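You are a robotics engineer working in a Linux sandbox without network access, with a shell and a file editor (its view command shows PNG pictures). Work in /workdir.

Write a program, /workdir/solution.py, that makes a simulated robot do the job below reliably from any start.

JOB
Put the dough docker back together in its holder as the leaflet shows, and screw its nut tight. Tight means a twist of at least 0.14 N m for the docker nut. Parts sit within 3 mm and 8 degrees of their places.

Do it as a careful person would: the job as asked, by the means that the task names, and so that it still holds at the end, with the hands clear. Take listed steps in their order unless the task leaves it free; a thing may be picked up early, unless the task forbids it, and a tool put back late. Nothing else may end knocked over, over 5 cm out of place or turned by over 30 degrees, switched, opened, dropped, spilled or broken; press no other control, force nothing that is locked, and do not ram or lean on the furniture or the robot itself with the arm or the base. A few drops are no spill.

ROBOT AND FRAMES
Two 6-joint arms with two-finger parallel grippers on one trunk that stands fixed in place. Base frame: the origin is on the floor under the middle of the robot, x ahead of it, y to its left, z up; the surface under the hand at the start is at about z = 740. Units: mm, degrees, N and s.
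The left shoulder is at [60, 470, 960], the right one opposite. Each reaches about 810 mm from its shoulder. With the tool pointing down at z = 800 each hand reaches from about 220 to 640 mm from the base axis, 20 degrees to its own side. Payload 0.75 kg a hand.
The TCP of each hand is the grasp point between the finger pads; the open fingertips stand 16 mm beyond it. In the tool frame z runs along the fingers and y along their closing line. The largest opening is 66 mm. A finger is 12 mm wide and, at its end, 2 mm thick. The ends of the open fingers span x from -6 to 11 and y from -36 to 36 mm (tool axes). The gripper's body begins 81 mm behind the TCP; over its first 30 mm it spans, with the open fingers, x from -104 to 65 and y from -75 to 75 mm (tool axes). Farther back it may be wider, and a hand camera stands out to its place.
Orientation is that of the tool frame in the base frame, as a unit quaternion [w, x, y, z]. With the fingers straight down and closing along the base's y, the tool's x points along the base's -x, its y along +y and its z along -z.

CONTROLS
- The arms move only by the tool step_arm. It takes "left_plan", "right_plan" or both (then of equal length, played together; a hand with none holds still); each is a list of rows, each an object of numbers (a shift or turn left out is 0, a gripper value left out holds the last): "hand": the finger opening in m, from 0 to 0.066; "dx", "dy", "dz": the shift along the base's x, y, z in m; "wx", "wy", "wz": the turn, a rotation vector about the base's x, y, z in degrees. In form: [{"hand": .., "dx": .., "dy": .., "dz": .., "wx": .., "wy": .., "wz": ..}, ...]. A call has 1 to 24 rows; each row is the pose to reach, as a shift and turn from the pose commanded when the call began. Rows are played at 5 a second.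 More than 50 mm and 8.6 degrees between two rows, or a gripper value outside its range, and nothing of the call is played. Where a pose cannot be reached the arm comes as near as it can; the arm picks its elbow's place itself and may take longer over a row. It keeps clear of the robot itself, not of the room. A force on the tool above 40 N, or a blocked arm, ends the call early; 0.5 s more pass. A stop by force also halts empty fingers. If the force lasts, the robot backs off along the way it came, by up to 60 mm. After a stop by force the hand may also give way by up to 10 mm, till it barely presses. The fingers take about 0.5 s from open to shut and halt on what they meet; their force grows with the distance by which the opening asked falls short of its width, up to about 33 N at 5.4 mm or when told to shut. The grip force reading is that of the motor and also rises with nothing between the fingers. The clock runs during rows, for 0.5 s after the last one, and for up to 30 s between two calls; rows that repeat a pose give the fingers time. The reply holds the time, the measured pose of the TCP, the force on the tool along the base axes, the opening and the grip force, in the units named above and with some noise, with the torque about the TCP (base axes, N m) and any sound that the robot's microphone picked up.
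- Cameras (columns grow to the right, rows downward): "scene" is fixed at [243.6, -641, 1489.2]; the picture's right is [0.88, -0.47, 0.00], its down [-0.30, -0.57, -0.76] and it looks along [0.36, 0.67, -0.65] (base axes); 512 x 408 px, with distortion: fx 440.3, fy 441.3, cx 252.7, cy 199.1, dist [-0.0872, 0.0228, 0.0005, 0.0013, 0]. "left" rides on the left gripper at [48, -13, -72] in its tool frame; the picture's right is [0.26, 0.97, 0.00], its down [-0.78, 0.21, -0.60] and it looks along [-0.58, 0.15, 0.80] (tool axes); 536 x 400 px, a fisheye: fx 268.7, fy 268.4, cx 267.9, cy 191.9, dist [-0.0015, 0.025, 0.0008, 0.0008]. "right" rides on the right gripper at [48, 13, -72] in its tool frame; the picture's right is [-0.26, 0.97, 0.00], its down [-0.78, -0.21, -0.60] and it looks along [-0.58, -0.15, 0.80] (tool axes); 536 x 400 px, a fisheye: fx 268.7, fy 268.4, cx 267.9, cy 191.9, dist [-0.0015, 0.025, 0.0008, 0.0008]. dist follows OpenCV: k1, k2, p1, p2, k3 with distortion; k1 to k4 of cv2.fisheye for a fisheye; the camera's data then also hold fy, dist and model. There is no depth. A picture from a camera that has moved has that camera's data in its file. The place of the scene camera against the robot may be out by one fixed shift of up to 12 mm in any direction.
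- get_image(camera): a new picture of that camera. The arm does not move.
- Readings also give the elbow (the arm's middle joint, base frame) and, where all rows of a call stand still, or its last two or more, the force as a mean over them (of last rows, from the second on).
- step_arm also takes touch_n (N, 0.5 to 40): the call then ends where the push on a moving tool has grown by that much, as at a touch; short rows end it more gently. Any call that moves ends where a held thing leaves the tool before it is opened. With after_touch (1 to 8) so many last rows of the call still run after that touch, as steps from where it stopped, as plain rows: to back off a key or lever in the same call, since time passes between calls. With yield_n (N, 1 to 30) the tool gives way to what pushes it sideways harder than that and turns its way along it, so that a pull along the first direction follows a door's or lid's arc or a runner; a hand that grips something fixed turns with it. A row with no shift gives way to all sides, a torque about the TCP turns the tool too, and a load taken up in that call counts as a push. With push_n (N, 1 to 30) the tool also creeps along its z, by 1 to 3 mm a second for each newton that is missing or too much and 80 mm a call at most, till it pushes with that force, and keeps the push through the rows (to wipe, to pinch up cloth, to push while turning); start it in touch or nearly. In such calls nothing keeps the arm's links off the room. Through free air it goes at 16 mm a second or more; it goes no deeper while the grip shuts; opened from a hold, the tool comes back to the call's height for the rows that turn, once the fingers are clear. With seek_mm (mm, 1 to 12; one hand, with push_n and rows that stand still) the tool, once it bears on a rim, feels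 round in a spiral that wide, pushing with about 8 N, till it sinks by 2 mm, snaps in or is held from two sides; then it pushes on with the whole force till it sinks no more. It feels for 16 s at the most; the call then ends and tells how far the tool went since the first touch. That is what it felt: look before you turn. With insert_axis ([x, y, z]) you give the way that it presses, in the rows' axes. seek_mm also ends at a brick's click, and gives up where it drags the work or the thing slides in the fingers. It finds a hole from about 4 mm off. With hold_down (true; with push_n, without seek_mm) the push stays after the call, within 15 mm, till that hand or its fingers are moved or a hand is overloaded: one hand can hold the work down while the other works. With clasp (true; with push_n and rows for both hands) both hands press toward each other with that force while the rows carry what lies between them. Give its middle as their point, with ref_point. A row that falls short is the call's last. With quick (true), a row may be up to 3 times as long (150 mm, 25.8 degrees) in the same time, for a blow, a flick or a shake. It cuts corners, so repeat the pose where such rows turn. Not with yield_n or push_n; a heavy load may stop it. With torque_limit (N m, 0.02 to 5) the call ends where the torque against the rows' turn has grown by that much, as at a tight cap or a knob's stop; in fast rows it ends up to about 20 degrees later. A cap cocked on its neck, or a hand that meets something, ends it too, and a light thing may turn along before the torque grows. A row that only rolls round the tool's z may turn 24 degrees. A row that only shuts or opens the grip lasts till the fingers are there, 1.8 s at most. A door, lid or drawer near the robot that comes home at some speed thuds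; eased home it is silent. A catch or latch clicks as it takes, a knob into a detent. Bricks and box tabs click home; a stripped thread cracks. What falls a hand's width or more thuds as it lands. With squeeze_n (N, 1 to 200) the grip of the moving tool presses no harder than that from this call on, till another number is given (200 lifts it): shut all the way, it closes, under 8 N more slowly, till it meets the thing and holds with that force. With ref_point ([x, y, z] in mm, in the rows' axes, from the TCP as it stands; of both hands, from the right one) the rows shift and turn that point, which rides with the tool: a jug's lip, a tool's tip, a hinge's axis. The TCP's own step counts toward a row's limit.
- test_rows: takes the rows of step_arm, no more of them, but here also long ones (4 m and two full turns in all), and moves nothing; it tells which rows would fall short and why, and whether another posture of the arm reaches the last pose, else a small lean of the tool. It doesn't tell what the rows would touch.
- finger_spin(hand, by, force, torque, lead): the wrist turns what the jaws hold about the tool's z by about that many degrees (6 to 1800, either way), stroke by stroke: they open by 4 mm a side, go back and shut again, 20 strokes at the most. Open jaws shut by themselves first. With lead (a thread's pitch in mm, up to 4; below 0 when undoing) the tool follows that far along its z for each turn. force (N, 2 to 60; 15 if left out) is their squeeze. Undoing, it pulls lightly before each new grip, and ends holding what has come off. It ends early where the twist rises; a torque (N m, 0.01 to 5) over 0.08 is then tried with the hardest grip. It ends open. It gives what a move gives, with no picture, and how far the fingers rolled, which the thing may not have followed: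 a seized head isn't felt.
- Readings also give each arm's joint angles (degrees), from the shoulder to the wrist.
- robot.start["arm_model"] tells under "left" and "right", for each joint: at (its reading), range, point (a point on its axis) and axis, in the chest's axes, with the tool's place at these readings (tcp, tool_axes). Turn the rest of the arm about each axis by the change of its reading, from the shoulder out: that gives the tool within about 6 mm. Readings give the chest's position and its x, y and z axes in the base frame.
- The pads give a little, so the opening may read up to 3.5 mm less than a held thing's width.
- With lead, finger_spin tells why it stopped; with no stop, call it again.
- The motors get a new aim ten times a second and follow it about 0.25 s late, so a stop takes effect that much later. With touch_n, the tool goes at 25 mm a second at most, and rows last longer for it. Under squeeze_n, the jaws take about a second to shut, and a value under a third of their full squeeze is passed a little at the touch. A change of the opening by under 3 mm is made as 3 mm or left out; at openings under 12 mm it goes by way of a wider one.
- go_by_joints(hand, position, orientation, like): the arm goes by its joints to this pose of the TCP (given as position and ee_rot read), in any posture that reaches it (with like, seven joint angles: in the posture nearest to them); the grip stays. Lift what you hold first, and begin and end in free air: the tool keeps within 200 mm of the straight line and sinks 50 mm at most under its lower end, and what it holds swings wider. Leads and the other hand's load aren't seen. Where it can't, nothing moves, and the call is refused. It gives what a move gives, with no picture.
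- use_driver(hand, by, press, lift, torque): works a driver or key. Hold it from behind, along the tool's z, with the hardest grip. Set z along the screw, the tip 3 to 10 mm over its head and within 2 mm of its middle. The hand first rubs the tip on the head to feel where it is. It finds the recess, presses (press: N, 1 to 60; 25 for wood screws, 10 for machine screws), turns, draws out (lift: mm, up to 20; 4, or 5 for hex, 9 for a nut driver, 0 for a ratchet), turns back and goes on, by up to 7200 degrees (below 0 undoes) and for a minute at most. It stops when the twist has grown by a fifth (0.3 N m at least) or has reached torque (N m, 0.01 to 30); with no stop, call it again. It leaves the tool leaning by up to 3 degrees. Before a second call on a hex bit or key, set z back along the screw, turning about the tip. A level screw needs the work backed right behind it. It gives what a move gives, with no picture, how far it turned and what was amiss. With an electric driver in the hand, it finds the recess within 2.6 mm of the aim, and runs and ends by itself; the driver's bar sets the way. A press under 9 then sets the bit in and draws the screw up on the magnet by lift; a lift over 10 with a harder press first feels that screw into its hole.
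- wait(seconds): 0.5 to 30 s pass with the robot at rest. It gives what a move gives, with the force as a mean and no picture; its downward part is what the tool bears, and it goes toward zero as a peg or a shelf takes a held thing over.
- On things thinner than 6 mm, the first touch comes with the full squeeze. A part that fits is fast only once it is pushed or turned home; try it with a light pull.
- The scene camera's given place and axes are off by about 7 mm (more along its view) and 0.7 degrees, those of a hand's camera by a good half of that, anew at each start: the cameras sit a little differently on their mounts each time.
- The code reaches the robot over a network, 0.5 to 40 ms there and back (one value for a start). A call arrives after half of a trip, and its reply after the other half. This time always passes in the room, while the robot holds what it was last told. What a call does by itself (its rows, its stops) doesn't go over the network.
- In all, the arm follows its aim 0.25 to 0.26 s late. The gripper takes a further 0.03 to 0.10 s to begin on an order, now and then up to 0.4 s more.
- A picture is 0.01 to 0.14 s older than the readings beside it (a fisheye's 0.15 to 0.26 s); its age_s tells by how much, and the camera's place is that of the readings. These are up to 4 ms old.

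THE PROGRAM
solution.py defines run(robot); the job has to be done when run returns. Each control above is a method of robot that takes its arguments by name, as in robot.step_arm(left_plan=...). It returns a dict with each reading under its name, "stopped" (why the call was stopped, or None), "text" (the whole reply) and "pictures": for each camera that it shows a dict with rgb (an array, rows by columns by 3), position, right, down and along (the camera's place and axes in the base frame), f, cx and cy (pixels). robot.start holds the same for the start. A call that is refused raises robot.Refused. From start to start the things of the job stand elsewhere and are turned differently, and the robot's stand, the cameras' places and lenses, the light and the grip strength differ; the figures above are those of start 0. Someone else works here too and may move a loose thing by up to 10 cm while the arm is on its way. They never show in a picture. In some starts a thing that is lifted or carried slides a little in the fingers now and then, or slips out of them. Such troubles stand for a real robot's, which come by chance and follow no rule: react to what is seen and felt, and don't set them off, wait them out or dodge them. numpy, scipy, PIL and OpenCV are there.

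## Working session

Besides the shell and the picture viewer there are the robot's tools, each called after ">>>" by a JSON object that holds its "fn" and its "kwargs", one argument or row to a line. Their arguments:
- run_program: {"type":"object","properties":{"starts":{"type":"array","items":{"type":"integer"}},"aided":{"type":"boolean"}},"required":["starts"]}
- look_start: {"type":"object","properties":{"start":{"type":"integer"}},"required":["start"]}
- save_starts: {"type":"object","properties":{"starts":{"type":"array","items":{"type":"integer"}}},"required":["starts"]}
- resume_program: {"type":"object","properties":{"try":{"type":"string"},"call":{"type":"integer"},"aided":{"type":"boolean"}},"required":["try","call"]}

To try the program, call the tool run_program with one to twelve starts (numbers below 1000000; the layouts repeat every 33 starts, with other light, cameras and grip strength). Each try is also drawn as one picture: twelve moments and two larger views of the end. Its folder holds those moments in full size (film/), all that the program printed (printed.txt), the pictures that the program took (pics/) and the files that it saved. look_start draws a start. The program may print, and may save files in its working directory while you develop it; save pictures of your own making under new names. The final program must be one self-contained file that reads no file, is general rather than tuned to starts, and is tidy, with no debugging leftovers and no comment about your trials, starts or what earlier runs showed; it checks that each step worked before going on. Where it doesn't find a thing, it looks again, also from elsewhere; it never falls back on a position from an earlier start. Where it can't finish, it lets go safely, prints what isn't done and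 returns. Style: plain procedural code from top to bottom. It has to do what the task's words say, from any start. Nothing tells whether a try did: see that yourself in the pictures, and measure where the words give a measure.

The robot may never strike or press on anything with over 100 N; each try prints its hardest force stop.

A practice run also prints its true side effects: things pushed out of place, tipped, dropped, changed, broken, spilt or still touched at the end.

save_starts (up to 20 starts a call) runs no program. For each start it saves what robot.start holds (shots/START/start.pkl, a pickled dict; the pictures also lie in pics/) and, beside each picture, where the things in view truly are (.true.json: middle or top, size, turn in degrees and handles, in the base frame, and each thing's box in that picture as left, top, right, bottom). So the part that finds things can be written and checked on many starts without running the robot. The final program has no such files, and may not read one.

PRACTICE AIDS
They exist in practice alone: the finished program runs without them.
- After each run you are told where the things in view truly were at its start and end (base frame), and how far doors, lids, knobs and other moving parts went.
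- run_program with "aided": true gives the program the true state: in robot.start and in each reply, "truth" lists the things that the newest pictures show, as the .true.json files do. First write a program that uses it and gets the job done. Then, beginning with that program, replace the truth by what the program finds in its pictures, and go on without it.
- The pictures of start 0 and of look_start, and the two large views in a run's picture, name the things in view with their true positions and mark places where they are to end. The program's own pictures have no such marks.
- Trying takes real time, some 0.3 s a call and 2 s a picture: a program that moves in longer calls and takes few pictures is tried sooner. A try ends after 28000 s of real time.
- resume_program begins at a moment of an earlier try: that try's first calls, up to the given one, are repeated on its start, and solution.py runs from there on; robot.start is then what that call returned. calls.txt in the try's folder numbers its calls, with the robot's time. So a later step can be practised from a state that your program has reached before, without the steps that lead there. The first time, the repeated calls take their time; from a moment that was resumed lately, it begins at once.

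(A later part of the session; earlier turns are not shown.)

```bash
cd /workdir; cat src/p1*.py
```

```text
# ---------------------------------------------------------------- pictures

def new_view(arm, picture):
    """A hand camera's picture, with its colours measured against the table's wood."""
    logs = np.log(cv2.GaussianBlur(picture["rgb"].astype(np.float32), (0, 0), 0.7) + 8)
    light = logs[..., 1]
    blue, green = logs[..., 2] - logs[..., 0], light - (logs[..., 0] + logs[..., 2]) / 2
    wood = (blue < -0.27) & (light > np.log(70)) & (light < logs[..., 0])
    if wood.sum() < 500:
        wood = light > np.median(light)
    point, axes, _ = forward(dict(arm, offset=0), arm["joints"])
    camera = Rotation.from_matrix(np.column_stack([picture[key] for key in ("right", "down", "along")]))
    view = {key: picture[key] for key in ("f", "fy", "cx", "cy", "dist")}
    view.update(side=arm["side"], joints=arm["joints"], gap=arm["gap"],
                seat=(picture["position"] - point) @ axes, seat_axes=axes.T @ camera.as_matrix(),
                blue=blue - np.median(blue[wood]), green=np.pad(green[1:-1, 1:-1] - np.median(green[wood]), 1),
                light=np.pad(light[1:-1, 1:-1] - np.median(light[wood]), 1, constant_values=-3))
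    return posed(arm, view)


def posed(arm, view):
    """The view with its camera where the arm's calibration puts it."""
    point, axes, _ = forward(arm, view["joints"])
    tipped = axes @ turn(arm["mount"][3:])
    return dict(view, tool=point, tool_axes=axes, axes=tipped @ view["seat_axes"],
                eye=point + axes @ TIPS + tipped @ (view["seat"] + arm["mount"][:3] - TIPS))


def look(robot, arm):
    return new_view(arm, robot.get_image(camera=arm["side"])["pictures"][arm["side"]])


def bend(view, angle):
    return 1 + sum(k * angle ** (2 * n + 2) for n, k in enumerate(view["dist"][:4]))


def project(view, points):
    x, y, z = np.moveaxis((points - view["eye"]) @ view["axes"], -1, 0)
    radius = np.hypot(x, y) + 1e-9
    angle = np.arctan2(radius, z)
    scale = angle * bend(view, angle) / radius
    return np.stack([view["f"] * x * scale + view["cx"], view["fy"] * y * scale + view["cy"]], -1)


def rays(view, pixels):
    x, y = (pixels[..., 0] - view["cx"]) / view["f"], (pixels[..., 1] - view["cy"]) / view["fy"]
    angle = radius = np.hypot(x, y) + 1e-9
    for _ in range(6):
        angle = radius / bend(view, angle)
    scale = np.sin(angle) / radius
    return np.stack([x * scale, y * scale, np.cos(angle)], -1) @ view["axes"].T


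def on_level(view, pixels, level):
    way = rays(view, pixels)
    return view["eye"] + way * ((level - view["eye"][2]) / np.minimum(way[..., 2], -1e-3))[..., None]


def sample(image, pixels):
    return ndimage.map_coordinates(image, [pixels[..., 1], pixels[..., 0]], order=1, mode="nearest")


def colours(view, points):
    """Lightness and tints at points in space."""
    pixels = project(view, points)
    return np.stack([sample(view[key], pixels) for key in ("light", "blue", "green")], -1)


def is_wood(view, points):
    light, blue, _ = np.moveaxis(colours(view, points), -1, 0)
    return (np.abs(blue) < 0.15) & (light > -0.8)


def circle(count):
    angles = np.arange(count) * 2 * np.pi / count
    return np.column_stack([np.cos(angles), np.sin(angles), np.zeros(count)])


def find_edges(view, points, along, outward, reach, contrast):
    """Search across an outline for the best contrast: found pixels, their normals and strengths."""
    pixels = project(view, points)
    tangent = project(view, points + 0.1 * along) - pixels
    normal = tangent[:, ::-1] * [1, -1] / np.linalg.norm(tangent, axis=1, keepdims=True)
    normal *= np.sign(((project(view, points + 0.1 * outward) - pixels) * normal).sum(1, keepdims=True))
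    steps = np.arange(-reach, reach + 0.01, 0.25)
    line = pixels[:, None] + steps[:, None] * normal[:, None]
    score = contrast(line - 0.8 * normal[:, None], line + 0.8 * normal[:, None])
    best = score.argmax(1)
    strength = np.clip(score.max(1), 0, None) * (best > 0) * (best < len(steps) - 1)
    return pixels + steps[best, None] * normal, normal, strength


def finger_outline(gap):
    """Points on the fingers' edges in the tool frame, with each edge's direction and outer side."""
    half = gap / 2 + 0.4
    edges = [((-2.5, half, 15.3), (-17.3, half + 3.7, -34.7), (-1, 0, 0), np.linspace(0.06, 0.9, 14)),
             ((-2.5, half, 15.3), (7.5, half, 15.3), (0, 0, 1), np.linspace(0.25, 0.75, 5)),
             ((7.5, half + 2.1, 15.3), (15.0, half + 11.8, -14.7), (0, 1, 0), np.linspace(0.1, 0.9, 10))]
    rows = []
    for mirror in ([1, 1, 1], [1, -1, 1]):
        for *ends, shares in edges:
            start, end, outward = np.array(ends) * mirror
            rows += [(start + s * (end - start), (end - start) / np.linalg.norm(end - start), outward) for s in shares]
    return np.moveaxis(np.array(rows), 1, 0)


def fit_mount(arm, views):
    """Find how far the camera sits from its given place on the hand, from where the fingers show."""
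    def in_tool(view, shift):
        return dict(view, eye=view["seat"] + shift, axes=view["seat_axes"])

    for reach in (22, 12, 5, 3):
        found = []
        for view in views:
            light = np.exp(view["light"])
            outline = finger_outline(view["gap"])
            found.append((view, outline[0], *find_edges(
                in_tool(view, arm["mount"][:3]), *outline, reach,
                lambda inner, outer: (sample(light, outer) - sample(light, inner)) * (sample(light, inner) < 0.6))))

        def misfit(shift):
            return np.concatenate([((project(in_tool(view, shift), points) - pixels) * normal).sum(1) * (strength > 0.2)
                                   for view, points, pixels, normal, strength in found] + [0.2 * shift])

        arm["mount"][:3] = least_squares(misfit, arm["mount"][:3], loss="cauchy", f_scale=max(1.0, reach / 6)).x


def edge_score(view, middles, outline, outward, band):
    """How well an outline, set at each of these middles, runs along a change of colour: 0 to 1."""
    inner, outer = (colours(view, middles[:, None] + outline + side * band * outward) for side in (-1, 1))
    change = np.linalg.norm((outer - inner) * [1, 1.5, 1.5], axis=-1)
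    return (change / (change + 0.3)).mean(1)


def fit_part(view, kind, top, span=4.0, rise=0.0):
    """Find the middle of a part's top within span, and rise along the view, of a guess; and a score."""
    top, ring, bore = np.array(top, float), circle(36), circle(12)
    to_eye = view["eye"] - top
    rim = ring * BODY[kind]
    if kind in ("spacer", "nut"):
        rim -= np.outer(ring @ to_eye > BODY[kind], HEIGHT[kind] * UP)
    outline, outward = np.vstack([rim, bore * BORE[kind]]), np.vstack([ring, bore])
    band = 0.9 * np.linalg.norm(to_eye) / view["f"]
    step, lift = max(0.6, band), 3.0
    for _ in range(3):
        level, up = (size * np.arange(-(limit // size), limit // size + 1) for limit, size in ((span, step), (rise, lift)))
        x, y, z = (grid.reshape(-1, 1) for grid in np.meshgrid(level, level, up))
        tops = top + x * [1, 0, 0] + y * [0, 1, 0] + z * to_eye / to_eye[2]
        score = edge_score(view, tops, outline, outward, max(band, 0.7 * step))
        top = tops[score.argmax()]
        span, step, rise, lift = step, step / 2.9, min(rise, lift), lift / 2.9
    return top, score.max()


def tilt_of(part):
    return np.degrees(np.arccos(np.clip(part.get("axis", UP)[2], -1, 1)))


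def middle_of(part):
    """The middle of the body of a spacer or the nut, however it lies."""
    kind, sine, cosine = part["kind"], np.hypot(*part["axis"][:2]), part["axis"][2]
    height = max(BODY[kind] * sine + HALF * abs(cosine), (BOSS * sine + 2 * HALF * cosine) * (kind == "nut"))
    return part["top"] + (height - HEIGHT[kind]) * UP


def outline_of(kind, axis, sight):
    """Points on those edges of a spacer or the nut that show from a direction, and the way across each."""
    side = unit(np.cross(axis, sight))
    solids = [(BODY[kind], -HALF, HALF), (BOSS, -2 * HALF, -HALF)][:1 + (kind == "nut")]
    edges = [(way * radius * side + level * axis, axis)
             for radius, low, high in solids for way in (-1, 1) for level in np.arange(low + 1.5, high, 3)]
    for radius, *ends in solids + [(BORE[kind], solids[-1][1], HALF)]:
        ring = circle(int(8 + 1.6 * radius)) @ np.array([side, np.cross(axis, side), axis])
        edges += [(spoke * radius + level * axis, np.cross(axis, spoke)) for spoke in ring for level in ends]
    points, along = np.moveaxis(np.array(edges), 1, 0)
    probes = points[:, None] + np.arange(1, 32)[:, None] * sight
    level, off = probes @ axis, np.linalg.norm(np.cross(probes, axis), axis=-1)
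    hidden = np.any([(off < radius - 0.2) & (level > low) & (level < high) for radius, low, high in solids], axis=(0, 2))
    return points[~hidden], unit(np.cross(along[~hidden], sight))


def fit_lie(view, part):
    """How a spacer or the nut lies: the place and the axis at which its edges fit best."""
    sight, fits = unit(view["eye"] - part["top"]), []
    for tilt in RESTS[part["kind"]]:
        for heading in range(0, 360, 10) if tilt % 180 else [0]:
            guess = dict(part, axis=turn(heading * UP) @ turn([0, tilt, 0]) @ UP)
            rise = (middle_of(guess) - part["top"])[2] + HALF
            guess["top"] = part["top"] + sight * [1, 1, 0] * rise / sight[2]
            points, outward = outline_of(part["kind"], guess["axis"], sight)
            for span, step, band in ((9.0, 1.5, 1.1), (1.0, 0.5, 0.6)):
                x, y = np.mgrid[-span:span + 0.01:step, -span:span + 0.01:step].reshape(2, -1)
                shifts = np.column_stack([x, y, 0 * x])
                score = edge_score(view, middle_of(guess) + shifts, points, outward, band)
                guess["top"] = guess["top"] + shifts[score.argmax()]
            fits.append(((score.max() - 0.28) * len(points), guess["top"], guess["axis"]))
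    return max(fits, key=lambda fit: fit[0])[1:]


def find_blobs(view):
    """Patches of the parts' colours, and of the spacers' blue alone: kind, ray and angular size of each."""
    light, blue = view["light"], view["blue"]
    green = ndimage.binary_opening(view["green"] > 0.2)
    things = ((blue > 0.2) & ~ndimage.binary_dilation(green, iterations=3)) | (light < -1.0)
    for mask in (things, ~green & (blue > 0.85)):
        count, labels, stats, _ = cv2.connectedComponentsWithStats(mask.astype(np.uint8))
        areas = stats[:, cv2.CC_STAT_AREA]
        for label in np.flatnonzero((areas > 25) & (areas < 30000)):
            rows, columns = np.nonzero(labels == label)
            ways = rays(view, np.column_stack([columns, rows]))
            way = ways.mean(0) / np.linalg.norm(ways.mean(0))
            across = np.cross(way, UP + [1e-6, 0, 0])
            across /= np.linalg.norm(across)
            tint, shade = np.median(blue[rows, columns]), np.median(light[rows, columns])
            if way[2] < -0.45 and tint > 0.2:
                yield ("spacer" if tint > 0.58 else "nut" if shade < -0.42 else "wheel", way,
                       np.ptp(ways @ across), np.ptp(ways @ np.cross(across, way)))


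def find_parts(view, holder=None):
    """The loose parts in a view, on the table or the holder's plate, as dicts with kind, top and range."""
    parts = []
    for kind, way, wide, tall in find_blobs(view):
        def at(level):
            return view["eye"] + way * (level - view["eye"][2]) / way[2]

        def fit(kind):
            guess = at(floor + HEIGHT[kind] * (1.0 if kind == "collar" else 0.55))
            return fit_part(view, kind, np.r_[guess[:2], floor + HEIGHT[kind]])

        floor = PLATE if holder and off_plate(holder, at(PLATE + 6)) == 0 else TABLE
        distance = np.linalg.norm(at(floor + 8) - view["eye"])
        wide, tall = wide * distance, tall * distance
        mirroring = kind == "nut" and distance < 250 and fit("collar")[1] > fit("nut")[1] + 0.18
        kind = "collar" if mirroring or (kind == "wheel" and wide < 38) else kind       # it mirrors the dark hand
        narrowest = 0.42 if kind in RESTS and tall > 0.75 * WIDTH[kind] else 0.7        # it may lie on its side
        if not narrowest < wide / WIDTH[kind] < 1.3 or tall > 1.4 * WIDTH[kind]:
            continue
        top, quality = fit(kind)
        around = top + circle(24) * (WIDTH[kind] / 2 + 9)
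        bare = is_wood(view, around)
        if holder:
            bare |= colours(view, around)[:, 2] > 0.2
            quality *= room_for(holder, [], np.linspace(top - 3 * UP, view["eye"], 80)).min() > 1
        if quality > 0.3 and bare.mean() > 0.5 and all(apart(top, part["top"]) > BODY[kind] for part in parts):
            parts.append({"kind": kind, "top": top, "range": distance, "pixel": project(view, top)})
    return parts


def fit_offsets(arms, views):
    """Find the joints' offsets that make all views agree on where the parts lie. Returns the scatter."""
    views = [(view, parts) for view, parts in zip(views, map(find_parts, views)) if parts]
    owner = np.array([n for n, (_, parts) in enumerate(views) for _ in parts])
    kinds, ranges = (np.array([part[key] for _, parts in views for part in parts]) for key in ("kind", "range"))
    sides = np.array([views[n][0]["side"] for n in owner])

    def places(offsets):
        for arm, values in zip(arms.values(), offsets.reshape(2, 9)):
            arm["offset"], arm["mount"][3:] = values[:6], values[6:]
        return np.vstack([on_level(posed(arms[view["side"]], view), np.array([part["pixel"] for part in parts]),
                                   np.array([part["top"][2] for part in parts])) for view, parts in views])[:, :2]

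    offsets = np.concatenate([np.r_[arm["offset"], arm["mount"][3:]] for arm in arms.values()])
    spread = np.tile([1, 0.5, 0.5, 3, 2, 3, 0.5, 0.5, 0.5], 2)
    for gate, across_arms in ((40, False), (20, False), (25, True), (10, True), (6, True)):
        points = places(offsets)
        steps = (points[:, None] - points)[(sides[:, None] < sides) & (kinds[:, None] == kinds)]
        if gate == 25 and len(steps):       # the most common step from the right arm's places to the left's
            votes = (apart(steps[:, None], steps) < 12).sum(1) * (np.linalg.norm(steps, axis=1) < 200)
            points[sides == "right"] += steps[votes.argmax()]
        gaps = apart(points[:, None], points) + 1e3 * (kinds[:, None] != kinds)
        nearest = np.column_stack([gaps[:, owner == n].min(1) for n in range(len(views))])[:, owner] == gaps
        a, b = np.nonzero(nearest & nearest.T & (gaps < gate) & (owner[:, None] < owner)
                          & (across_arms | (sides[:, None] == sides)))
        weight = 300 / np.hypot(ranges[a], ranges[b])[:, None]

        def misfit(values):
            points = places(values)
            return np.r_[((points[a] - points[b]) * weight).ravel(), values / spread]

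        offsets = least_squares(misfit, offsets, loss="soft_l1", f_scale=gate / 6, max_nfev=8).x
    points = places(offsets)
    return np.median(apart(points[a], points[b])) if len(a) > 20 else np.inf
< truncated lines 284-678 >
... 0.3 and is_wood(view, top + circle(24) * (WIDTH[kind] / 2 + 9)).mean() > 0.5:
            parts.append({"kind": kind, "top": top, "range": distance, "pixel": project(view, top)})
    return parts


def fit_offsets(arms, views):
    """Find the joints' offsets that make all views agree on where the parts lie. Returns the scatter."""
    views = [(view, parts) for view, parts in zip(views, map(find_parts, views)) if parts]
    owner = np.array([n for n, (_, parts) in enumerate(views) for _ in parts])
    kinds, ranges = (np.array([part[key] for _, parts in views for part in parts]) for key in ("kind", "range"))
    sides = np.array([views[n][0]["side"] for n in owner])

    def places(offsets):
        for arm, values in zip(arms.values(), offsets.reshape(2, 9)):
            arm["offset"], arm["mount"][3:] = values[:6], values[6:]
        return np.vstack([on_level(posed(arms[view["side"]], view), np.array([part["pixel"] for part in parts]),
                                   np.array([part["top"][2] for part in parts])) for view, parts in views])[:, :2]

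    offsets = np.concatenate([np.r_[arm["offset"], arm["mount"][3:]] for arm in arms.values()])
    spread = np.tile([1, 0.5, 0.5, 3, 2, 3, 0.5, 0.5, 0.5], 2)
    for gate, across_arms in ((40, False), (20, False), (25, True), (10, True), (6, True)):
        points = places(offsets)
        steps = (points[:, None] - points)[(sides[:, None] < sides) & (kinds[:, None] == kinds)]
        if gate == 25 and len(steps):       # the most common step from the right arm's places to the left's
            votes = (apart(steps[:, None], steps) < 12).sum(1) * (np.linalg.norm(steps, axis=1) < 130)
            points[sides == "right"] += steps[votes.argmax()]
        gaps = apart(points[:, None], points) + 1e3 * (kinds[:, None] != kinds)
        nearest = np.column_stack([gaps[:, owner == n].min(1) for n in range(len(views))])[:, owner] == gaps
        a, b = np.nonzero(nearest & nearest.T & (gaps < gate) & (owner[:, None] < owner)
                          & (across_arms | (sides[:, None] == sides)))
        weight = 300 / np.hypot(ranges[a], ranges[b])[:, None]

        def misfit(values):
            points = places(values)
            return np.r_[((points[a] - points[b]) * weight).ravel(), values / spread]

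        offsets = least_squares(misfit, offsets, loss="soft_l1", f_scale=gate / 6, max_nfev=8).x
    points = places(offsets)
    return np.median(apart(points[a], points[b])) if len(a) > 20 else np.inf


# ---------------------------------------------------------------- pictures

def new_view(arm, picture):
    """A hand camera's picture, with its colours measured against the table's wood."""
    logs = np.log(cv2.GaussianBlur(picture["rgb"].astype(np.float32), (0, 0), 0.7) + 8)
    light = logs[..., 1]
    blue, green = logs[..., 2] - logs[..., 0], light - (logs[..., 0] + logs[..., 2]) / 2
    wood = (blue < -0.27) & (light > np.log(70)) & (light < logs[..., 0])
    if wood.sum() < 500:
        wood = light > np.median(light)
    point, axes, _ = forward(dict(arm, offset=0), arm["joints"])
    camera = Rotation.from_matrix(np.column_stack([picture[key] for key in ("right", "down", "along")]))
    view = {key: picture[key] for key in ("f", "fy", "cx", "cy", "dist")}
    view.update(side=arm["side"], joints=arm["joints"], gap=arm["gap"],
                seat=(picture["position"] - point) @ axes, seat_axes=axes.T @ camera.as_matrix(),
                blue=blue - np.median(blue[wood]), green=np.pad(green[1:-1, 1:-1] - np.median(green[wood]), 1),
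                light=np.pad(light[1:-1, 1:-1] - np.median(light[wood]), 1, constant_values=-3))
    return posed(arm, view)


def posed(arm, view):
    """The view with its camera where the arm's calibration puts it."""
    point, axes, _ = forward(arm, view["joints"])
    tipped = axes @ turn(arm["mount"][3:])
    return dict(view, tool=point, tool_axes=axes, axes=tipped @ view["seat_axes"],
                eye=point + axes @ TIPS + tipped @ (view["seat"] + arm["mount"][:3] - TIPS))


def look(robot, arm):
    return new_view(arm, robot.get_image(camera=arm["side"])["pictures"][arm["side"]])


def bend(view, angle):
    return 1 + sum(k * angle ** (2 * n + 2) for n, k in enumerate(view["dist"][:4]))


def project(view, points):
    x, y, z = np.moveaxis((points - view["eye"]) @ view["axes"], -1, 0)
    radius = np.hypot(x, y) + 1e-9
    angle = np.arctan2(radius, z)
    scale = angle * bend(view, angle) / radius
    return np.stack([view["f"] * x * scale + view["cx"], view["fy"] * y * scale + view["cy"]], -1)


def rays(view, pixels):
    x, y = (pixels[..., 0] - view["cx"]) / view["f"], (pixels[..., 1] - view["cy"]) / view["fy"]
    angle = radius = np.hypot(x, y) + 1e-9
    for _ in range(6):
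        angle = radius / bend(view, angle)
    scale = np.sin(angle) / radius
    return np.stack([x * scale, y * scale, np.cos(angle)], -1) @ view["axes"].T


def on_level(view, pixels, level):
    way = rays(view, pixels)
    return view["eye"] + way * ((level - view["eye"][2]) / np.minimum(way[..., 2], -1e-3))[..., None]


def sample(image, pixels):
    return ndimage.map_coordinates(image, [pixels[..., 1], pixels[..., 0]], order=1, mode="nearest")


def colours(view, points):
    """Lightness and tints at points in space."""
    pixels = project(view, points)
    return np.stack([sample(view[key], pixels) for key in ("light", "blue", "green")], -1)


def is_wood(view, points):
    light, blue, _ = np.moveaxis(colours(view, points), -1, 0)
    return (np.abs(blue) < 0.15) & (light > -0.8)


def circle(count):
    angles = np.arange(count) * 2 * np.pi / count
    return np.column_stack([np.cos(angles), np.sin(angles), np.zeros(count)])


def find_edges(view, points, along, outward, reach, contrast):
    """Search across an outline for the best contrast: found pixels, their normals and strengths."""
    pixels = project(view, points)
    tangent = project(view, points + 0.1 * along) - pixels
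    normal = tangent[:, ::-1] * [1, -1] / np.linalg.norm(tangent, axis=1, keepdims=True)
    normal *= np.sign(((project(view, points + 0.1 * outward) - pixels) * normal).sum(1, keepdims=True))
    steps = np.arange(-reach, reach + 0.01, 0.25)
    line = pixels[:, None] + steps[:, None] * normal[:, None]
    score = contrast(line - 0.8 * normal[:, None], line + 0.8 * normal[:, None])
    best = score.argmax(1)
    strength = np.clip(score.max(1), 0, None) * (best > 0) * (best < len(steps) - 1)
    return pixels + steps[best, None] * normal, normal, strength


def finger_outline(gap):
    """Points on the fingers' edges in the tool frame, with each edge's direction and outer side."""
    half = gap / 2 + 0.4
    edges = [((-2.5, half, 15.3), (-17.3, half + 3.7, -34.7), (-1, 0, 0), np.linspace(0.06, 0.9, 14)),
             ((-2.5, half, 15.3), (7.5, half, 15.3), (0, 0, 1), np.linspace(0.25, 0.75, 5)),
             ((7.5, half + 2.1, 15.3), (15.0, half + 11.8, -14.7), (0, 1, 0), np.linspace(0.1, 0.9, 10))]
    rows = []
    for mirror in ([1, 1, 1], [1, -1, 1]):
        for *ends, shares in edges:
            start, end, outward = np.array(ends) * mirror
            rows += [(start + s * (end - start), (end - start) / np.linalg.norm(end - start), outward) for s in shares]
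    return np.moveaxis(np.array(rows), 1, 0)


def fit_mount(arm, views):
    """Find how far the camera sits from its given place on the hand, from where the fingers show."""
    def in_tool(view, shift):
        return dict(view, eye=view["seat"] + shift, axes=view["seat_axes"])

    for reach in (22, 12, 5, 3):
        found = []
        for view in views:
            light = np.exp(view["light"])
            outline = finger_outline(view["gap"])
            found.append((view, outline[0], *find_edges(
                in_tool(view, arm["mount"][:3]), *outline, reach,
                lambda inner, outer: (sample(light, outer) - sample(light, inner)) * (sample(light, inner) < 0.6))))

        def misfit(shift):
            return np.concatenate([((project(in_tool(view, shift), points) - pixels) * normal).sum(1) * (strength > 0.2)
                                   for view, points, pixels, normal, strength in found] + [0.2 * shift])

        arm["mount"][:3] = least_squares(misfit, arm["mount"][:3], loss="cauchy", f_scale=max(1.0, reach / 6)).x


def edge_score(view, middles, outline, outward, band):
    """How well an outline, set at each of these middles, runs along a change of colour: 0 to 1."""
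    inner, outer = (colours(view, middles[:, None] + outline + side * band * outward) for side in (-1, 1))
    change = np.linalg.norm((outer - inner) * [1, 1.5, 1.5], axis=-1)
    return (change / (change + 0.3)).mean(1)


def fit_part(view, kind, top, span=4.0, rise=0.0):
    """Find the middle of a part's top within span, and rise along the view, of a guess; and a score."""
    top, ring, bore = np.array(top, float), circle(36), circle(12)
    to_eye = view["eye"] - top
    rim = ring * BODY[kind]
    if kind in ("spacer", "nut"):
        rim -= np.outer(ring @ to_eye > BODY[kind], HEIGHT[kind] * UP)
    outline, outward = np.vstack([rim, bore * BORE[kind]]), np.vstack([ring, bore])
    band = 0.9 * np.linalg.norm(to_eye) / view["f"]
    step, lift = max(0.6, band), 3.0
    for _ in range(3):
        level, up = (size * np.arange(-(limit // size), limit // size + 1) for limit, size in ((span, step), (rise, lift)))
        x, y, z = (grid.reshape(-1, 1) for grid in np.meshgrid(level, level, up))
        tops = top + x * [1, 0, 0] + y * [0, 1, 0] + z * to_eye / to_eye[2]
        score = edge_score(view, tops, outline, outward, max(band, 0.7 * step))
        top = tops[score.argmax()]
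        span, step, rise, lift = step, step / 2.9, min(rise, lift), lift / 2.9
    return top, score.max()


def find_blobs(view):
    """Patches of the parts' colours, first all together and then apart: kind, ray and angular size of each."""
    light, blue = view["light"], view["blue"]
    green = ndimage.binary_opening(view["green"] > 0.2)
    things = ((blue > 0.2) & ~ndimage.binary_dilation(green, iterations=3)) | (light < -1.0)
    for mask in (things, ~green & (blue > 0.85), ~green & (blue > 0.2) & (blue < 0.85) & (light < -0.5),
                 things & (blue < 0.85) & (light > -0.5)):
        count, labels, stats, _ = cv2.connectedComponentsWithStats(mask.astype(np.uint8))
        for label in 1 + np.flatnonzero(np.abs(stats[1:, cv2.CC_STAT_AREA] - 15025) < 15000):
            rows, columns = np.nonzero(labels == label)
            ways = rays(view, np.column_stack([columns, rows]))
            way = ways.mean(0) / np.linalg.norm(ways.mean(0))
            across = np.cross(way, UP + [1e-6, 0, 0])
            across /= np.linalg.norm(across)
            tint, shade = np.median(blue[rows, columns]), np.median(light[rows, columns])
            if way[2] < -0.45 and tint > 0.2:
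                yield ("spacer" if tint > 0.58 else "nut" if shade < -0.42 else "wheel", way,
                       np.ptp(ways @ across), np.ptp(ways @ np.cross(across, way)))


def find_parts(view, holder=None):
    """The loose parts in a view, on the table or the holder's plate, as dicts with kind, top and range."""
    parts = []
    for kind, way, wide, tall in find_blobs(view):
        def at(level):
            return view["eye"] + way * (level - view["eye"][2]) / way[2]

        floor = PLATE if holder and off_plate(holder, at(PLATE + 6)) == 0 else TABLE
        distance = np.linalg.norm(at(floor + 8) - view["eye"])
        wide, tall = wide * distance, tall * distance
        kind = "collar" if kind == "wheel" and wide < 38 else kind
        most = 2.1 if kind == "wheel" and holder else 1.35        # wheels may lie on each other
        guess = np.r_[at(floor + HEIGHT[kind] * (1.0 if kind == "collar" else 0.55))[:2], floor + HEIGHT[kind]]
        if (wide < 0.7 * WIDTH[kind] or max(wide, tall) > most * WIDTH[kind]
                or any(apart(guess, part["top"]) < BODY[kind] for part in parts)):
            continue
        top, quality = fit_part(view, kind, guess, span=max(4, 0.7 * (max(wide, tall) - WIDTH[kind])))
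        around = top + circle(24) * (WIDTH[kind] / 2 + 9)
        bare = is_wood(view, around)
        if holder:
            bare |= (colours(view, around)[:, 2] > 0.2)
            quality *= room_for(holder, [], np.linspace(top + 4 * UP, view["eye"], 80)).min() > 1
        if quality > 0.3 and bare.mean() > (0.35 if holder else 0.5):
            parts.append({"kind": kind, "top": top, "range": distance, "pixel": project(view, top), "q": quality, "bare": bare.mean()})
    return parts


def fit_offsets(arms, views):
    """Find the joints' offsets that make all views agree on where the parts lie. Returns the scatter."""
    views = [(view, parts) for view, parts in zip(views, map(find_parts, views)) if parts]
    owner = np.array([n for n, (_, parts) in enumerate(views) for _ in parts])
    kinds, ranges = (np.array([part[key] for _, parts in views for part in parts]) for key in ("kind", "range"))
    sides = np.array([views[n][0]["side"] for n in owner])

    def places(offsets):
        for arm, values in zip(arms.values(), offsets.reshape(2, 9)):
            arm["offset"], arm["mount"][3:] = values[:6], values[6:]
        return np.vstack([on_level(posed(arms[view["side"]], view), np.array([part["pixel"] for part in parts]),
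                                   np.array([part["top"][2] for part in parts])) for view, parts in views])[:, :2]

    offsets = np.concatenate([np.r_[arm["offset"], arm["mount"][3:]] for arm in arms.values()])
    spread = np.tile([1, 0.5, 0.5, 3, 2, 3, 0.5, 0.5, 0.5], 2)
    for gate, across_arms in ((40, False), (20, False), (25, True), (10, True), (6, True)):
        points = places(offsets)
        steps = (points[:, None] - points)[(sides[:, None] < sides) & (kinds[:, None] == kinds)]
        if gate == 25 and len(steps):       # the most common step from the right arm's places to the left's
            votes = (apart(steps[:, None], steps) < 12).sum(1) * (np.linalg.norm(steps, axis=1) < 200)
            points[sides == "right"] += steps[votes.argmax()]
        gaps = apart(points[:, None], points) + 1e3 * (kinds[:, None] != kinds)
        nearest = np.column_stack([gaps[:, owner == n].min(1) for n in range(len(views))])[:, owner] == gaps
        a, b = np.nonzero(nearest & nearest.T & (gaps < gate) & (owner[:, None] < owner)
                          & (across_arms | (sides[:, None] == sides)))
        weight = 300 / np.hypot(ranges[a], ranges[b])[:, None]

        def misfit(values):
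            points = places(values)
            return np.r_[((points[a] - points[b]) * weight).ravel(), values / spread]

        offsets = least_squares(misfit, offsets, loss="soft_l1", f_scale=gate / 6, max_nfev=8).x
    points = places(offsets)
    return np.median(apart(points[a], points[b])) if len(a) > 20 else np.inf
```

```bash
cd /workdir; cat src/p2.py
```

```text
# ---------------------------------------------------------------- the holder and its axle

def find_holder(views):
    """The holder's middle and axes (x from the handle toward the axle), or None."""
    x, y = np.mgrid[250:850:2.0, -500:500:2.0]
    plate = np.stack([x, y, np.full_like(x, TABLE + 10)], -1)
    green, wood = np.zeros(x.shape, int), np.zeros(x.shape, int)
    for view in views:
        green += sample(view["green"], project(view, plate)) > 0.17
        wood += is_wood(view, plate)
    mask = cv2.morphologyEx((green > 3 * wood).astype(np.uint8), cv2.MORPH_OPEN, np.ones((5, 5)))
    count, labels, stats, _ = cv2.connectedComponentsWithStats(mask)
    if count < 2:
        return None
    cells = plate[labels == 1 + stats[1:, cv2.CC_STAT_AREA].argmax()]
    corners = cv2.boxPoints(cv2.minAreaRect(cells[:, :2].astype(np.float32))).astype(float)
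    short, long = sorted((corners[1] - corners[0], corners[2] - corners[1]), key=np.linalg.norm)
    if not (75 < np.linalg.norm(short) < 110 and 240 < np.linalg.norm(long) < 285):
        return None
    middle, along = np.r_[corners.mean(0), TABLE], np.r_[long / np.linalg.norm(long), 0]

    def handle_light(way):
        handle = middle + np.outer(np.linspace(-70, -20, 9), way) + 104 * UP
        return sum(sample(view["light"], project(view, handle)).sum() for view in views)

    along = min((along, -along), key=handle_light)
    return {"middle": middle, "axes": np.column_stack([along, np.cross(UP, along), UP]),
            "axle": middle + AXLE_ALONG * along, "level": FLANGE}


def fit_flange(view, axle):
    """Fit the round flange at the axle's foot: its middle on the table and a quality of 0 to 1."""
    middle, ring, green = axle + (FLANGE - TABLE) * UP, circle(40), view["green"]
    for reach in (9, 5, 2, 1):
        scale = view["f"] / np.linalg.norm(view["eye"] - middle)
        pixels, _, weight = find_edges(view, middle + 10 * ring, np.cross(UP, ring), ring, max(2.0, reach * scale),
                                       lambda inner, outer: sample(green, outer) - sample(green, inner))
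        edge = on_level(view, pixels, FLANGE)[weight > 0.06]
        if len(edge) < 12:
            return axle, 0.0
        fit = least_squares(lambda p: np.r_[apart(edge, p) - p[2], p[2] - 10], [*middle[:2], 10], loss="cauchy", f_scale=0.5)
        middle[:2] = fit.x[:2]
    return np.r_[middle[:2], TABLE], np.sum(np.abs(fit.fun[:-1]) < 0.8) / len(ring)


def find_tip(view, guess, span):
    """The axle's tip near a guess: a plain disc inside a chamfer. Returns it with its contrast."""
    tip, ring = np.r_[guess[:2], AXLE_TIP], circle(32)
    inside = np.vstack([circle(6) * 0.7, circle(12) * 1.4])
    for span, step in ((span, 0.25), (0.3, 0.06)):
        x, y = np.mgrid[-span:span + 0.01:step, -span:span + 0.01:step]
        tips = (tip + np.stack([x, y, 0 * x], -1)).reshape(-1, 1, 3)
        score = -4 * np.linalg.norm(colours(view, tips + inside).std(1), axis=-1)
        for radius, below in ((2.1, 0.0), (3.0, 1.0)):
            inner, outer = (colours(view, tips - below * UP + ring * (radius + d)) for d in (-0.3, 0.3))
            score += np.minimum(np.linalg.norm(outer - inner, axis=-1), 0.3).mean(1)
        tip = tips[score.argmax(), 0]
    return tip, score.max()


# ---------------------------------------------------------------- planning grasps

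def off_plate(holder, points):
    """Level distance of points from the holder's plate."""
    local = (points - holder["middle"]) @ holder["axes"]
    return apart(local, np.clip(local, *HOLDER_BOXES[0]))


def room_for(holder, parts, points):
    """Distance of each point from the holder, the wheels on its axle and these parts."""
    local = (points - holder["middle"]) @ holder["axes"]
    distances = [np.linalg.norm(local - np.clip(local, *box), axis=1) for box in HOLDER_BOXES]
    columns = [(part["top"], WIDTH[part["kind"]] / 2) for part in parts]
    columns.append((np.r_[holder["axle"][:2], holder["level"]], WIDTH["wheel"] / 2 if holder["level"] > FLANGE else 11))
    distances += [np.hypot(np.maximum(apart(points, top) - radius, 0), np.maximum(points[:, 2] - top[2], 0))
                  for top, radius in columns]
    return np.min(distances, axis=0)


def clearance(arm, point, axes, gap, holder, parts):
    """Least distance of the hand and its load, as spheres, from the table, the holder and these parts."""
    low = [(x, side * (gap / 2 + y), z, radius) for side in (-1, 1)
           for x, y, z, radius in ((2.5, 1, 10, 6), (2, 5, -10, 12), (2, 11, -42, 21))]
    if arm["load"]:
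        kind, top = arm["load"]["kind"], arm["load"]["top"]
        low += [(*(top + (spot * (WIDTH[kind] / 2 - 7) - HEIGHT[kind] / 2 * UP) @ axes), 9) for spot in circle(8)]
    high = [(0, y, -90, 18) for y in (-62, -32, 0, 32, 62)]
    high += [(48, -13 if arm["side"] == "left" else 13, -76, 20), (-80, 0, -116, 29), (0, 0, -125, 38), (0, 0, -190, 42)]
    spheres = np.array(low + high)
    centres = point + spheres[:, :3] @ axes.T
    over_table = np.r_[np.full(len(low), np.inf), centres[len(low):, 2] - TABLE]
    return (np.minimum(over_table, room_for(holder, parts, centres)) - spheres[:, 3]).min()


def spare_reach(arm, point, axes):
    """How much farther out the wrist could go from a low pose."""
    wrist = point - HAND * axes[:, 2] - arm["pivots"][1]
    return FOREARM - np.hypot(np.hypot(*wrist[:2]) - LOW_ELBOW[0], wrist[2] - LOW_ELBOW[1])


def wrist_bend(arm, point, axes):
    """How far the fingers point below the forearm's line at a pose within reach."""
    wrist = point - HAND * axes[:, 2] - arm["pivots"][1]
    span, outward = np.linalg.norm(wrist), unit(wrist * [1, 1, 0])
    forearm = np.arcsin(wrist[2] / span) - np.arccos((span ** 2 + FOREARM ** 2 - UPPER_ARM ** 2) / (2 * span * FOREARM))
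    return np.degrees(forearm - np.arctan2(axes[2, 2], axes[:, 2] @ outward))


def tips_at(spot, axes):
    """Where the tool must be for the low ends of the pads to stand on both sides of a spot."""
    low = -np.sign(axes[2, 0])
    lean = np.degrees(np.arccos(-axes[2, 2]))
    return spot - axes @ (TIPS + [5 * low, 0, 0]) - np.interp(lean, [26, 41], [2.0, -1.5]) * low * np.cross(axes[:, 1], UP)


def grip_point(part, axes):
    """Where the tool must be to grip a part: low down, or through its middle if it lies tilted."""
    low = part["top"] + (GRIP[part["kind"]] - HEIGHT[part["kind"]]) * UP
    if tilt_of(part) == 0:
        return tips_at(low, axes)
    depth = (middle_of(part)[2] - low[2] - 5 * abs(axes[2, 0])) / -axes[2, 2]
    return middle_of(part) + axes @ (depth * UP - TIPS)


def upright_lean(part, axes):
    """The lean at which a part, gripped with these axes, is upright. Only the nut has a right way up."""
    x, _, z = part.get("axis", UP) @ axes
    lean = np.degrees(np.arctan2(x, -z))
    return lean if part["kind"] == "nut" else (lean + 90) % 180 - 90


def opening(kind):
    return 2 * BODY[kind] + 20


def plan_grip(world, arm, part):
    """The best (score, axes) to grip a part with; None if the arm has no way to."""
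    for_axle = arm["side"] == "left" and tilt_of(part) == 0
    on_plate = part["top"][2] - HEIGHT[part["kind"]] > TABLE + 6
    others = [other for other in world["parts"] if other is not part and apart(other["top"], part["top"]) < 220]
    toward, plans = bearing(arm, part["top"]), []
    swings = np.arange(14, 65, 8) if for_axle else np.arange(-70, 71, 10)
    if "pins" in part:      # a wheel is taken by its hub, each fingertip in the notch between two pins
        swings = np.unique(((swings + toward - part["pins"]) // 30) * 30 + 15 + part["pins"] - toward)
    for swing in swings[swings > 6] if for_axle else swings:
        for lean in (26, 29, 32, 35, 40) if for_axle else (-10, -18, -25, -30, -34, -38, -41):
            axes = leaning(toward + swing, lean)
            points = grip_point(part, axes) + np.outer([4 * on_plate, 25, HOVER], UP)
            spare, skew = spare_reach(arm, points[0] - FEEL * UP, axes), abs(part.get("axis", UP) @ axes[:, 1])
            if spare < 2 or skew > 0.36 or (not for_axle and wrist_bend(arm, points[0], axes) < 8):
                continue
            room = min(clearance(arm, point, axes, opening(part["kind"]), world["holder"], others) for point in points)
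            if room > 2:
                righted = tilt_of(part) - max(abs(upright_lean(part, axes)) - STEEPEST, 0)
                cost = 0.06 * abs(swing - 28 * for_axle) + 0.2 * abs(lean) + 0.4 * max(15 - spare, 0) + 30 * skew
                cost += 3 * sum(np.abs(axes - tried).max() < 0.12 for tried in part.get("failed", []))
                plans.append((min(room, 18) + 0.5 * righted - cost, axes))
    return max(plans, key=lambda plan: plan[0], default=None)


def corner_at(spot, axes):
    """Where the tool must be for the lowest corner of the shut fingertips to be at a spot."""
    corners = (TIPS + [(x, y, 0) for x in (-5, 5) for y in (-2, 2)]) @ axes.T
    return spot - corners[corners[:, 2].argmin()]


def plan_drag(world, arm, part):
    """The best (axes, way) for a fingertip to draw a part out to where it can be gripped, or None."""
    holder, others = world["holder"], [other for other in world["parts"] if other is not part]
    kind, top, ways, poses = part["kind"], part["top"], [], []
    for way in circle(12):
        rooms = room_for(holder, others, top + np.outer(np.linspace(0, DRAG, 6), way))
        moved = {"kind": kind, "top": np.r_[(top + DRAG * way)[:2], TABLE + HEIGHT[kind]]}
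        if rooms.min() > min(rooms[0] - 1, WIDTH[kind] / 2 + 3) and off_plate(holder, moved["top"]) > WIDTH[kind] / 2 + 5:
            plan = plan_grip(dict(world, parts=others), arm, moved)
            ways += [(plan[0] - 0.1 * apart(moved["top"], arm["pivots"][0]), way)] if plan else []
    if not ways:
        return None
    way = max(ways, key=lambda choice: choice[0])[1]
    for swing, lean, roll in np.mgrid[-30:51:4, 35:61:5, -180:171:10].reshape(3, -1).T:
        axes = leaning(bearing(arm, top) + swing, lean) @ turn(roll * UP)
        points = corner_at(top, axes) + np.array([30 * UP, 0 * UP, DRAG * way])
        spare = min(spare_reach(arm, point - 7 * UP, axes) for point in points[1:])
        if spare > 3:
            room = min(clearance(arm, point, axes, gap, holder, others) for point, gap in zip(points, (opening(kind), 0, 0)))
            poses += [(min(room, 16) + 0.3 * min(spare, 15) + 4 * axes[2, 0] - 0.1 * lean, axes)] if room > 0 else []
    for _, axes in sorted(poses, key=lambda choice: -choice[0])[:40]:
        joints = route(arm, arm["joints"], corner_at(top + 30 * UP, axes), axes, 40)
        if joints and route(arm, joints[-1], corner_at(top + DRAG * way - 7 * UP, axes), axes, 20):
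            return axes, way
    return None


def pin_heading(view, top):
    """Direction of one of a wheel's twelve pins."""
    angles = np.arange(180) * 2 * np.pi / 180
    light = sum(sample(view["blue"], project(view, top - 7 * UP + circle(180) * radius)) for radius in (20, 22, 24))
    return np.degrees(np.angle(np.sum(light * np.exp(12j * angles)))) / 12
```

```bash
cd /workdir; cat src/p3.py
```

```text
# ---------------------------------------------------------------- looking over the table

STATIONS = {    # place of the tool, heading and lean; each arm rests at its last station
    "right": [((380, -230, 1000), 30, -1), ((520, -250, 940), 10, -1), ((400, -160, 900), 65, -10),
              ((400, -330, 880), 20, -20), ((330, -380, 950), 15, -10)],
    "left": [((400, 170, 1020), 80, 0), ((440, -10, 990), -25, 28), ((550, 50, 980), -20, 28),
             ((610, 270, 950), 0, 28), ((500, 440, 980), 0, 40), ((400, 440, 980), 30, 40),
             ((420, 230, 880), -5, 28), ((440, 230, 950), -10, 28)]}


def survey(robot, world, shift):
    """Pictures from all stations, each moved by a shift."""
    views = []
    for side, stations in STATIONS.items():
        arm = world["arms"][side]
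        for point, heading, lean in stations:
            if travel(robot, world, arm, np.add(point, shift), leaning(heading, lean), gap=OPEN):
                views.append(look(robot, arm))
    return views


def remember(world, view):
    """Update the list of loose parts: forget those where bare wood shows, and note those seen."""
    parts, holder = world["parts"], world["holder"]
    parts[:] = [part for part in parts if np.linalg.norm(part["top"] - view["eye"]) > 420
                or not is_wood(view, part["top"] + circle(12) * 0.7 * BODY[part["kind"]]).all()]
    for seen in find_parts(view, holder):
        known = next((part for part in parts if apart(part["top"], seen["top"]) < 20), None)
        if known is None:
            parts.append(seen)
        elif seen["range"] < max(1.1 * known["range"], 220):
            known.update(seen)


def missing(world, kinds):
    return [kind for kind in WIDTH if sum(part["kind"] == kind for part in world["parts"]) < kinds.count(kind)]


def get_bearings(robot, world):
    """Calibrate both arms on the table's things, and find the holder and the parts."""
    arms, views = world["arms"], []
    for shift in ((0, 0, 0), (-40, -45, 10), (-30, 55, 10)):
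        views += survey(robot, world, shift)
        for side, arm in arms.items():
            fit_mount(arm, [view for view in views if view["side"] == side])
        scatter = fit_offsets(arms, [posed(arms[view["side"]], view) for view in views])
        views = [posed(arms[view["side"]], view) for view in views]
        world["holder"], world["parts"] = find_holder(views) if scatter < 3 else None, []
        if world["holder"]:
            for view in views:
                remember(world, view)
            if not missing(world, ORDER):
                break
    return world["holder"] is not None


def search(robot, world, kind):
    """Look over the table again, from other places too, till a part of this kind is known."""
    for shift in ((0, 0, 0), (-40, -45, 10), (-30, 55, 10), (-120, 0, 20)):
        for side, stations in STATIONS.items():
            arm = world["arms"][side]
            for point, heading, lean in stations[1:]:
                if travel(robot, world, arm, np.add(point, shift), leaning(heading, lean), gap=OPEN):
                    remember(world, look(robot, arm))
        if not missing(world, [kind]):
            return


def travel(robot, world, arm, point, axes, gap=None):
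    """Go to a pose by the lowest way that keeps clear of things. Returns whether it got there."""
    start, start_axes = pose(arm)
    point, shoulder = np.asarray(point, float), arm["pivots"][0]

    def raised(spot, level, radius):
        return np.r_[shoulder[:2] + (spot - shoulder)[:2] * min(1, radius / apart(spot, shoulder)), max(spot[2], level)]

    def room(joints):
        if world["holder"] is None:
            return np.inf
        return clearance(arm, *forward(arm, joints)[:2], max(arm["gap"], gap or 0), world["holder"], world["parts"])

    ways = [[]] + [[(raised(start, level, radius), start_axes), (raised(point, level, radius), axes)][keep]
                   for level in (830, 900, 985) for radius in (700, 600, 520)
                   for keep in (slice(0, 1), slice(1, 2), slice(0, 2))]
    best, best_margin = None, -np.inf
    for way in ways:
        path = [arm["joints"]]
        for goal in way + [(point, axes)]:
            leg = route(arm, path[-1], *goal, step=22)
            if leg is None:
                break
            path += leg
        else:
            rooms, steps = np.array([room(joints) for joints in path]), np.arange(len(path))
            wanted = np.minimum(24, np.minimum(rooms[0] + 4 * steps, rooms[-1] + 4 * steps[::-1]) - 3)
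            if (rooms - wanted).min() > best_margin:
                best, best_margin = path[1:], (rooms - wanted).min()
            if best_margin >= 0:
                break
    return best_margin > -12 and not follow(robot, arm, best, gap=gap)["stopped"]


def park(robot, world, arm):
    point, heading, lean = STATIONS[arm["side"]][-1]
    return apart(pose(arm)[0], point) < 30 or travel(robot, world, arm, point, leaning(heading, lean))


# ---------------------------------------------------------------- picking up and setting down

def holding(arm):
    """Whether the fingers are still as far apart as their load is wide."""
    if arm["load"] and not -4.5 < arm["gap"] - 2 * BODY[arm["load"]["kind"]] < 1.5:
        arm["load"] = None
    return arm["load"] is not None


def let_go(robot, arm, kind):
    set_gap(robot, arm, opening(kind))
    arm["load"] = None


def lower(robot, arm, point, axes):
    """Come down to a pose close over the table without leaning on it. Returns whether it got there."""
    settle(robot, arm, point + (pose(arm)[0][2] - point[2]) * UP, axes, within=1.2)
    reply = move(robot, arm, point + 4 * UP, axes, step=4, touch_n=15)
    for _ in range(3):
        if reply is None or reply["stopped"] or pose(arm)[0][2] < point[2] + 1.3:
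            break
        reply = move(robot, arm, point, axes, step=2, touch_n=15)
    if reply and reply[arm["side"] + "_wrist_force"][2] > 10:
        move(robot, arm, pose(arm)[0] + 1.0 * UP, axes)
    return pose(arm)[0][2] < point[2] + 3.5


def feel_table(robot, arm, part, eye, axes):
    """Touch the table on both sides of a part, and go to where that height puts the part on the line of sight."""
    point, top = grip_point(part, axes), part["top"]
    move(robot, arm, point - FEEL * UP, axes, step=2.5, touch_n=10)
    rise = np.clip(pose(arm)[0][2] - point[2] + 1.0, -FEEL, 3)
    shift = (eye - top) * rise / (eye - top)[2]
    move(robot, arm, point + shift, axes, step=2)
    return top + shift


def refit_load(view, arm):
    """Measure again where the held part sits in the fingers."""
    load = arm["load"]
    guess = view["tool"] + view["tool_axes"] @ load["top"]
    top, _ = fit_part(view, load["kind"], guess, span=7, rise=12)
    if abs(top[2] - guess[2]) < 5:      # apparent size tells the height only roughly
        top, _ = fit_part(view, load["kind"], guess, span=7)
    load["top"] = (top - view["tool"]) @ view["tool_axes"]


def examine(view, part):
    """Measure a part's place and lie from close by. Returns whether it lies as was expected."""
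    axis = part.get("axis", UP)
    part["top"], _ = fit_part(view, part["kind"], part["top"], span=6)
    if part["kind"] == "wheel":
        part["pins"] = pin_heading(view, part["top"])
    if part["kind"] in RESTS:
        place, part["axis"] = fit_lie(view, part)
        part["top"] = place if tilt_of(part) > 0 else part["top"]
    likeness = axis @ part.get("axis", UP)
    return (likeness if part["kind"] == "nut" else abs(likeness)) > 0.9


def pick(robot, world, arm, part):
    """Take a part off the table. Returns whether the hand holds it."""
    kind = part["kind"]
    for height in (HOVER, 24):
        plan = plan_grip(world, arm, part)
        if plan is None:
            return False
        aimed, axes = part["top"], plan[1]
        if not travel(robot, world, arm, grip_point(part, axes) + height * UP, axes, gap=opening(kind)):
            part.setdefault("failed", []).append(axes)
            return False
        view = look(robot, arm)
        remember(world, view)
        if not any(part is other for other in world["parts"]) or not examine(view, part) or apart(part["top"], aimed) > 12:
            return False
    point = grip_point(part, axes)
    if lower(robot, arm, point, axes):
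        top = part["top"] if kind == "wheel" else feel_table(robot, arm, part, view["eye"], axes)
        set_gap(robot, arm, 0, squeeze_n=SQUEEZE)
        arm["load"] = {"kind": kind, "top": (top - pose(arm)[0]) @ pose(arm)[1],
                       "lean": upright_lean(part, axes), "tilted": tilt_of(part) > 0}
    if holding(arm):
        world["parts"][:] = [other for other in world["parts"] if other is not part]
    else:
        part.setdefault("failed", []).append(axes)
        let_go(robot, arm, kind)
    move(robot, arm, point + 45 * UP, axes, step=12)
    return holding(arm)


def free_spot(world, arm, lean):
    """A clear place on the table that both arms reach well, and this one with a given lean; and the axes there."""
    x, y = np.mgrid[330:471:10.0, -50:131:10.0]
    choices = []
    for spot in np.column_stack([x.ravel(), y.ravel(), np.full(x.size, TABLE)]):
        axes = leaning(bearing(arm, spot) + (25 if arm["side"] == "left" else -25), lean)
        point = tips_at(spot, axes)
        room = min(65, off_plate(world["holder"], spot) - 30, 40 + 4 * spare_reach(arm, point - FEEL * UP, axes),
                   40 + 4 * clearance(arm, point, axes, OPEN, world["holder"], world["parts"]),
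                   *(apart(spot, part["top"]) - WIDTH[part["kind"]] / 2 for part in world["parts"]))
        choices.append((room - 0.08 * apart(spot, [420, 20]), spot, axes))
    return max(choices, key=lambda choice: choice[0])[1:]


def set_down(robot, world, arm):
    """Put the held part on a free spot, as nearly upright as the hand can turn it, and note where it lies."""
    load = arm["load"]
    spot, axes = free_spot(world, arm, np.clip(load["lean"], -STEEPEST, STEEPEST))
    top = spot + HEIGHT[load["kind"]] * UP
    point = tips_at(spot + 3 * UP + 8 * axes[:, 2] * [1, 1, 0], axes) if load["tilted"] else top - axes @ load["top"]
    there = travel(robot, world, arm, point + 40 * UP, axes)
    if not there and holding(arm):
        there = park(robot, world, arm) and travel(robot, world, arm, point + 40 * UP, axes)
    if there and holding(arm):
        move(robot, arm, point + 20 * UP, axes, step=8)
        if lower(robot, arm, point - 0.5 * UP, axes) and load["tilted"]:
            move(robot, arm, point - FEEL * UP, axes, step=2, touch_n=6)
        world["parts"].append({"kind": load["kind"], "top": top, "range": np.inf})
    elif holding(arm):      # with no way there, it is set on whatever lies below
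        move(robot, arm, np.r_[pose(arm)[0][:2], point[2]], step=4, touch_n=10)
    let_go(robot, arm, load["kind"])
    move(robot, arm, pose(arm)[0] + HOVER * UP, step=12)
    remember(world, look(robot, arm))


def drag(robot, world, arm, part):
    """Press a fingertip on a part that lies too cramped for a grip, and draw it out."""
    kind, (axes, way) = part["kind"], plan_drag(world, arm, part)
    if travel(robot, world, arm, corner_at(part["top"] + 30 * UP, axes), axes, gap=opening(kind)):
        part["top"], _ = fit_part(look(robot, arm), kind, part["top"], span=9)
        raised = (WIDTH[kind] - HEIGHT[kind]) * np.hypot(*part.pop("axis", UP)[:2])
        point = corner_at(part["top"] - 3 * way + raised * UP, axes)
        move(robot, arm, point + 10 * UP, axes, step=5, gap=0, squeeze_n=SQUEEZE)
        settle(robot, arm, point + 10 * UP, axes, within=1.5)
        down = route(arm, arm["joints"], point - 7 * UP, axes, 3)
        along = down and route(arm, down[-1], point - 7 * UP + DRAG * way, axes, 5)
        if along:
            follow(robot, arm, down + along)
            part.update(top=np.r_[(part["top"] + DRAG * way)[:2], TABLE + HEIGHT[kind]], range=np.inf)
        move(robot, arm, pose(arm)[0] + 20 * UP, step=8)


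def best_action(world, parts):
    """The most promising (action, arm, part) to get at one of these parts, or None."""
    choices = []
    for action, planner in ((pick, plan_grip), (drag, plan_drag)):
        for part in parts:
            for side, arm in world["arms"].items():
                plan, tries = planner(world, arm, part), part.setdefault("tries", []).count((action.__name__, side))
                if plan:
                    score = plan[0] + 12 * (side == "left") if action is pick else -3
                    choices.append((score - 8 * tries, action, arm, part))
        if any(choice[0] > -3 for choice in choices):
            break
    return max(choices, key=lambda choice: choice[0])[1:] if choices else None


def fetch(robot, world, kind):
    """Get a part of this kind into the left hand, by way of the right one where it lies too far."""
    left, right = world["arms"]["left"], world["arms"]["right"]
    for _ in range(16):
        if missing(world, [kind]):
            search(robot, world, kind)
        wanted = [part for part in world["parts"] if part["kind"] == kind]
        in_the_way = [part for part in world["parts"] if any(apart(part["top"], other["top"]) < 90 for other in wanted)]
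        choice = best_action(world, wanted) or best_action(world, in_the_way)
        if choice is None:
            return False
        action, arm, part = choice
        park(robot, world, right if arm is left else left)
        action(robot, world, arm, part)
        if not holding(arm):
            part["tries"].append((action.__name__, arm["side"]))
            part.pop("pins", None)
            move(robot, arm, np.r_[pose(arm)[0][:2], max(pose(arm)[0][2], TABLE + 80)], gap=OPEN)
            remember(world, look(robot, arm))
        elif arm is left and part["kind"] == kind and not arm["load"]["tilted"]:
            return True
        else:
            set_down(robot, world, arm)
    return False
```

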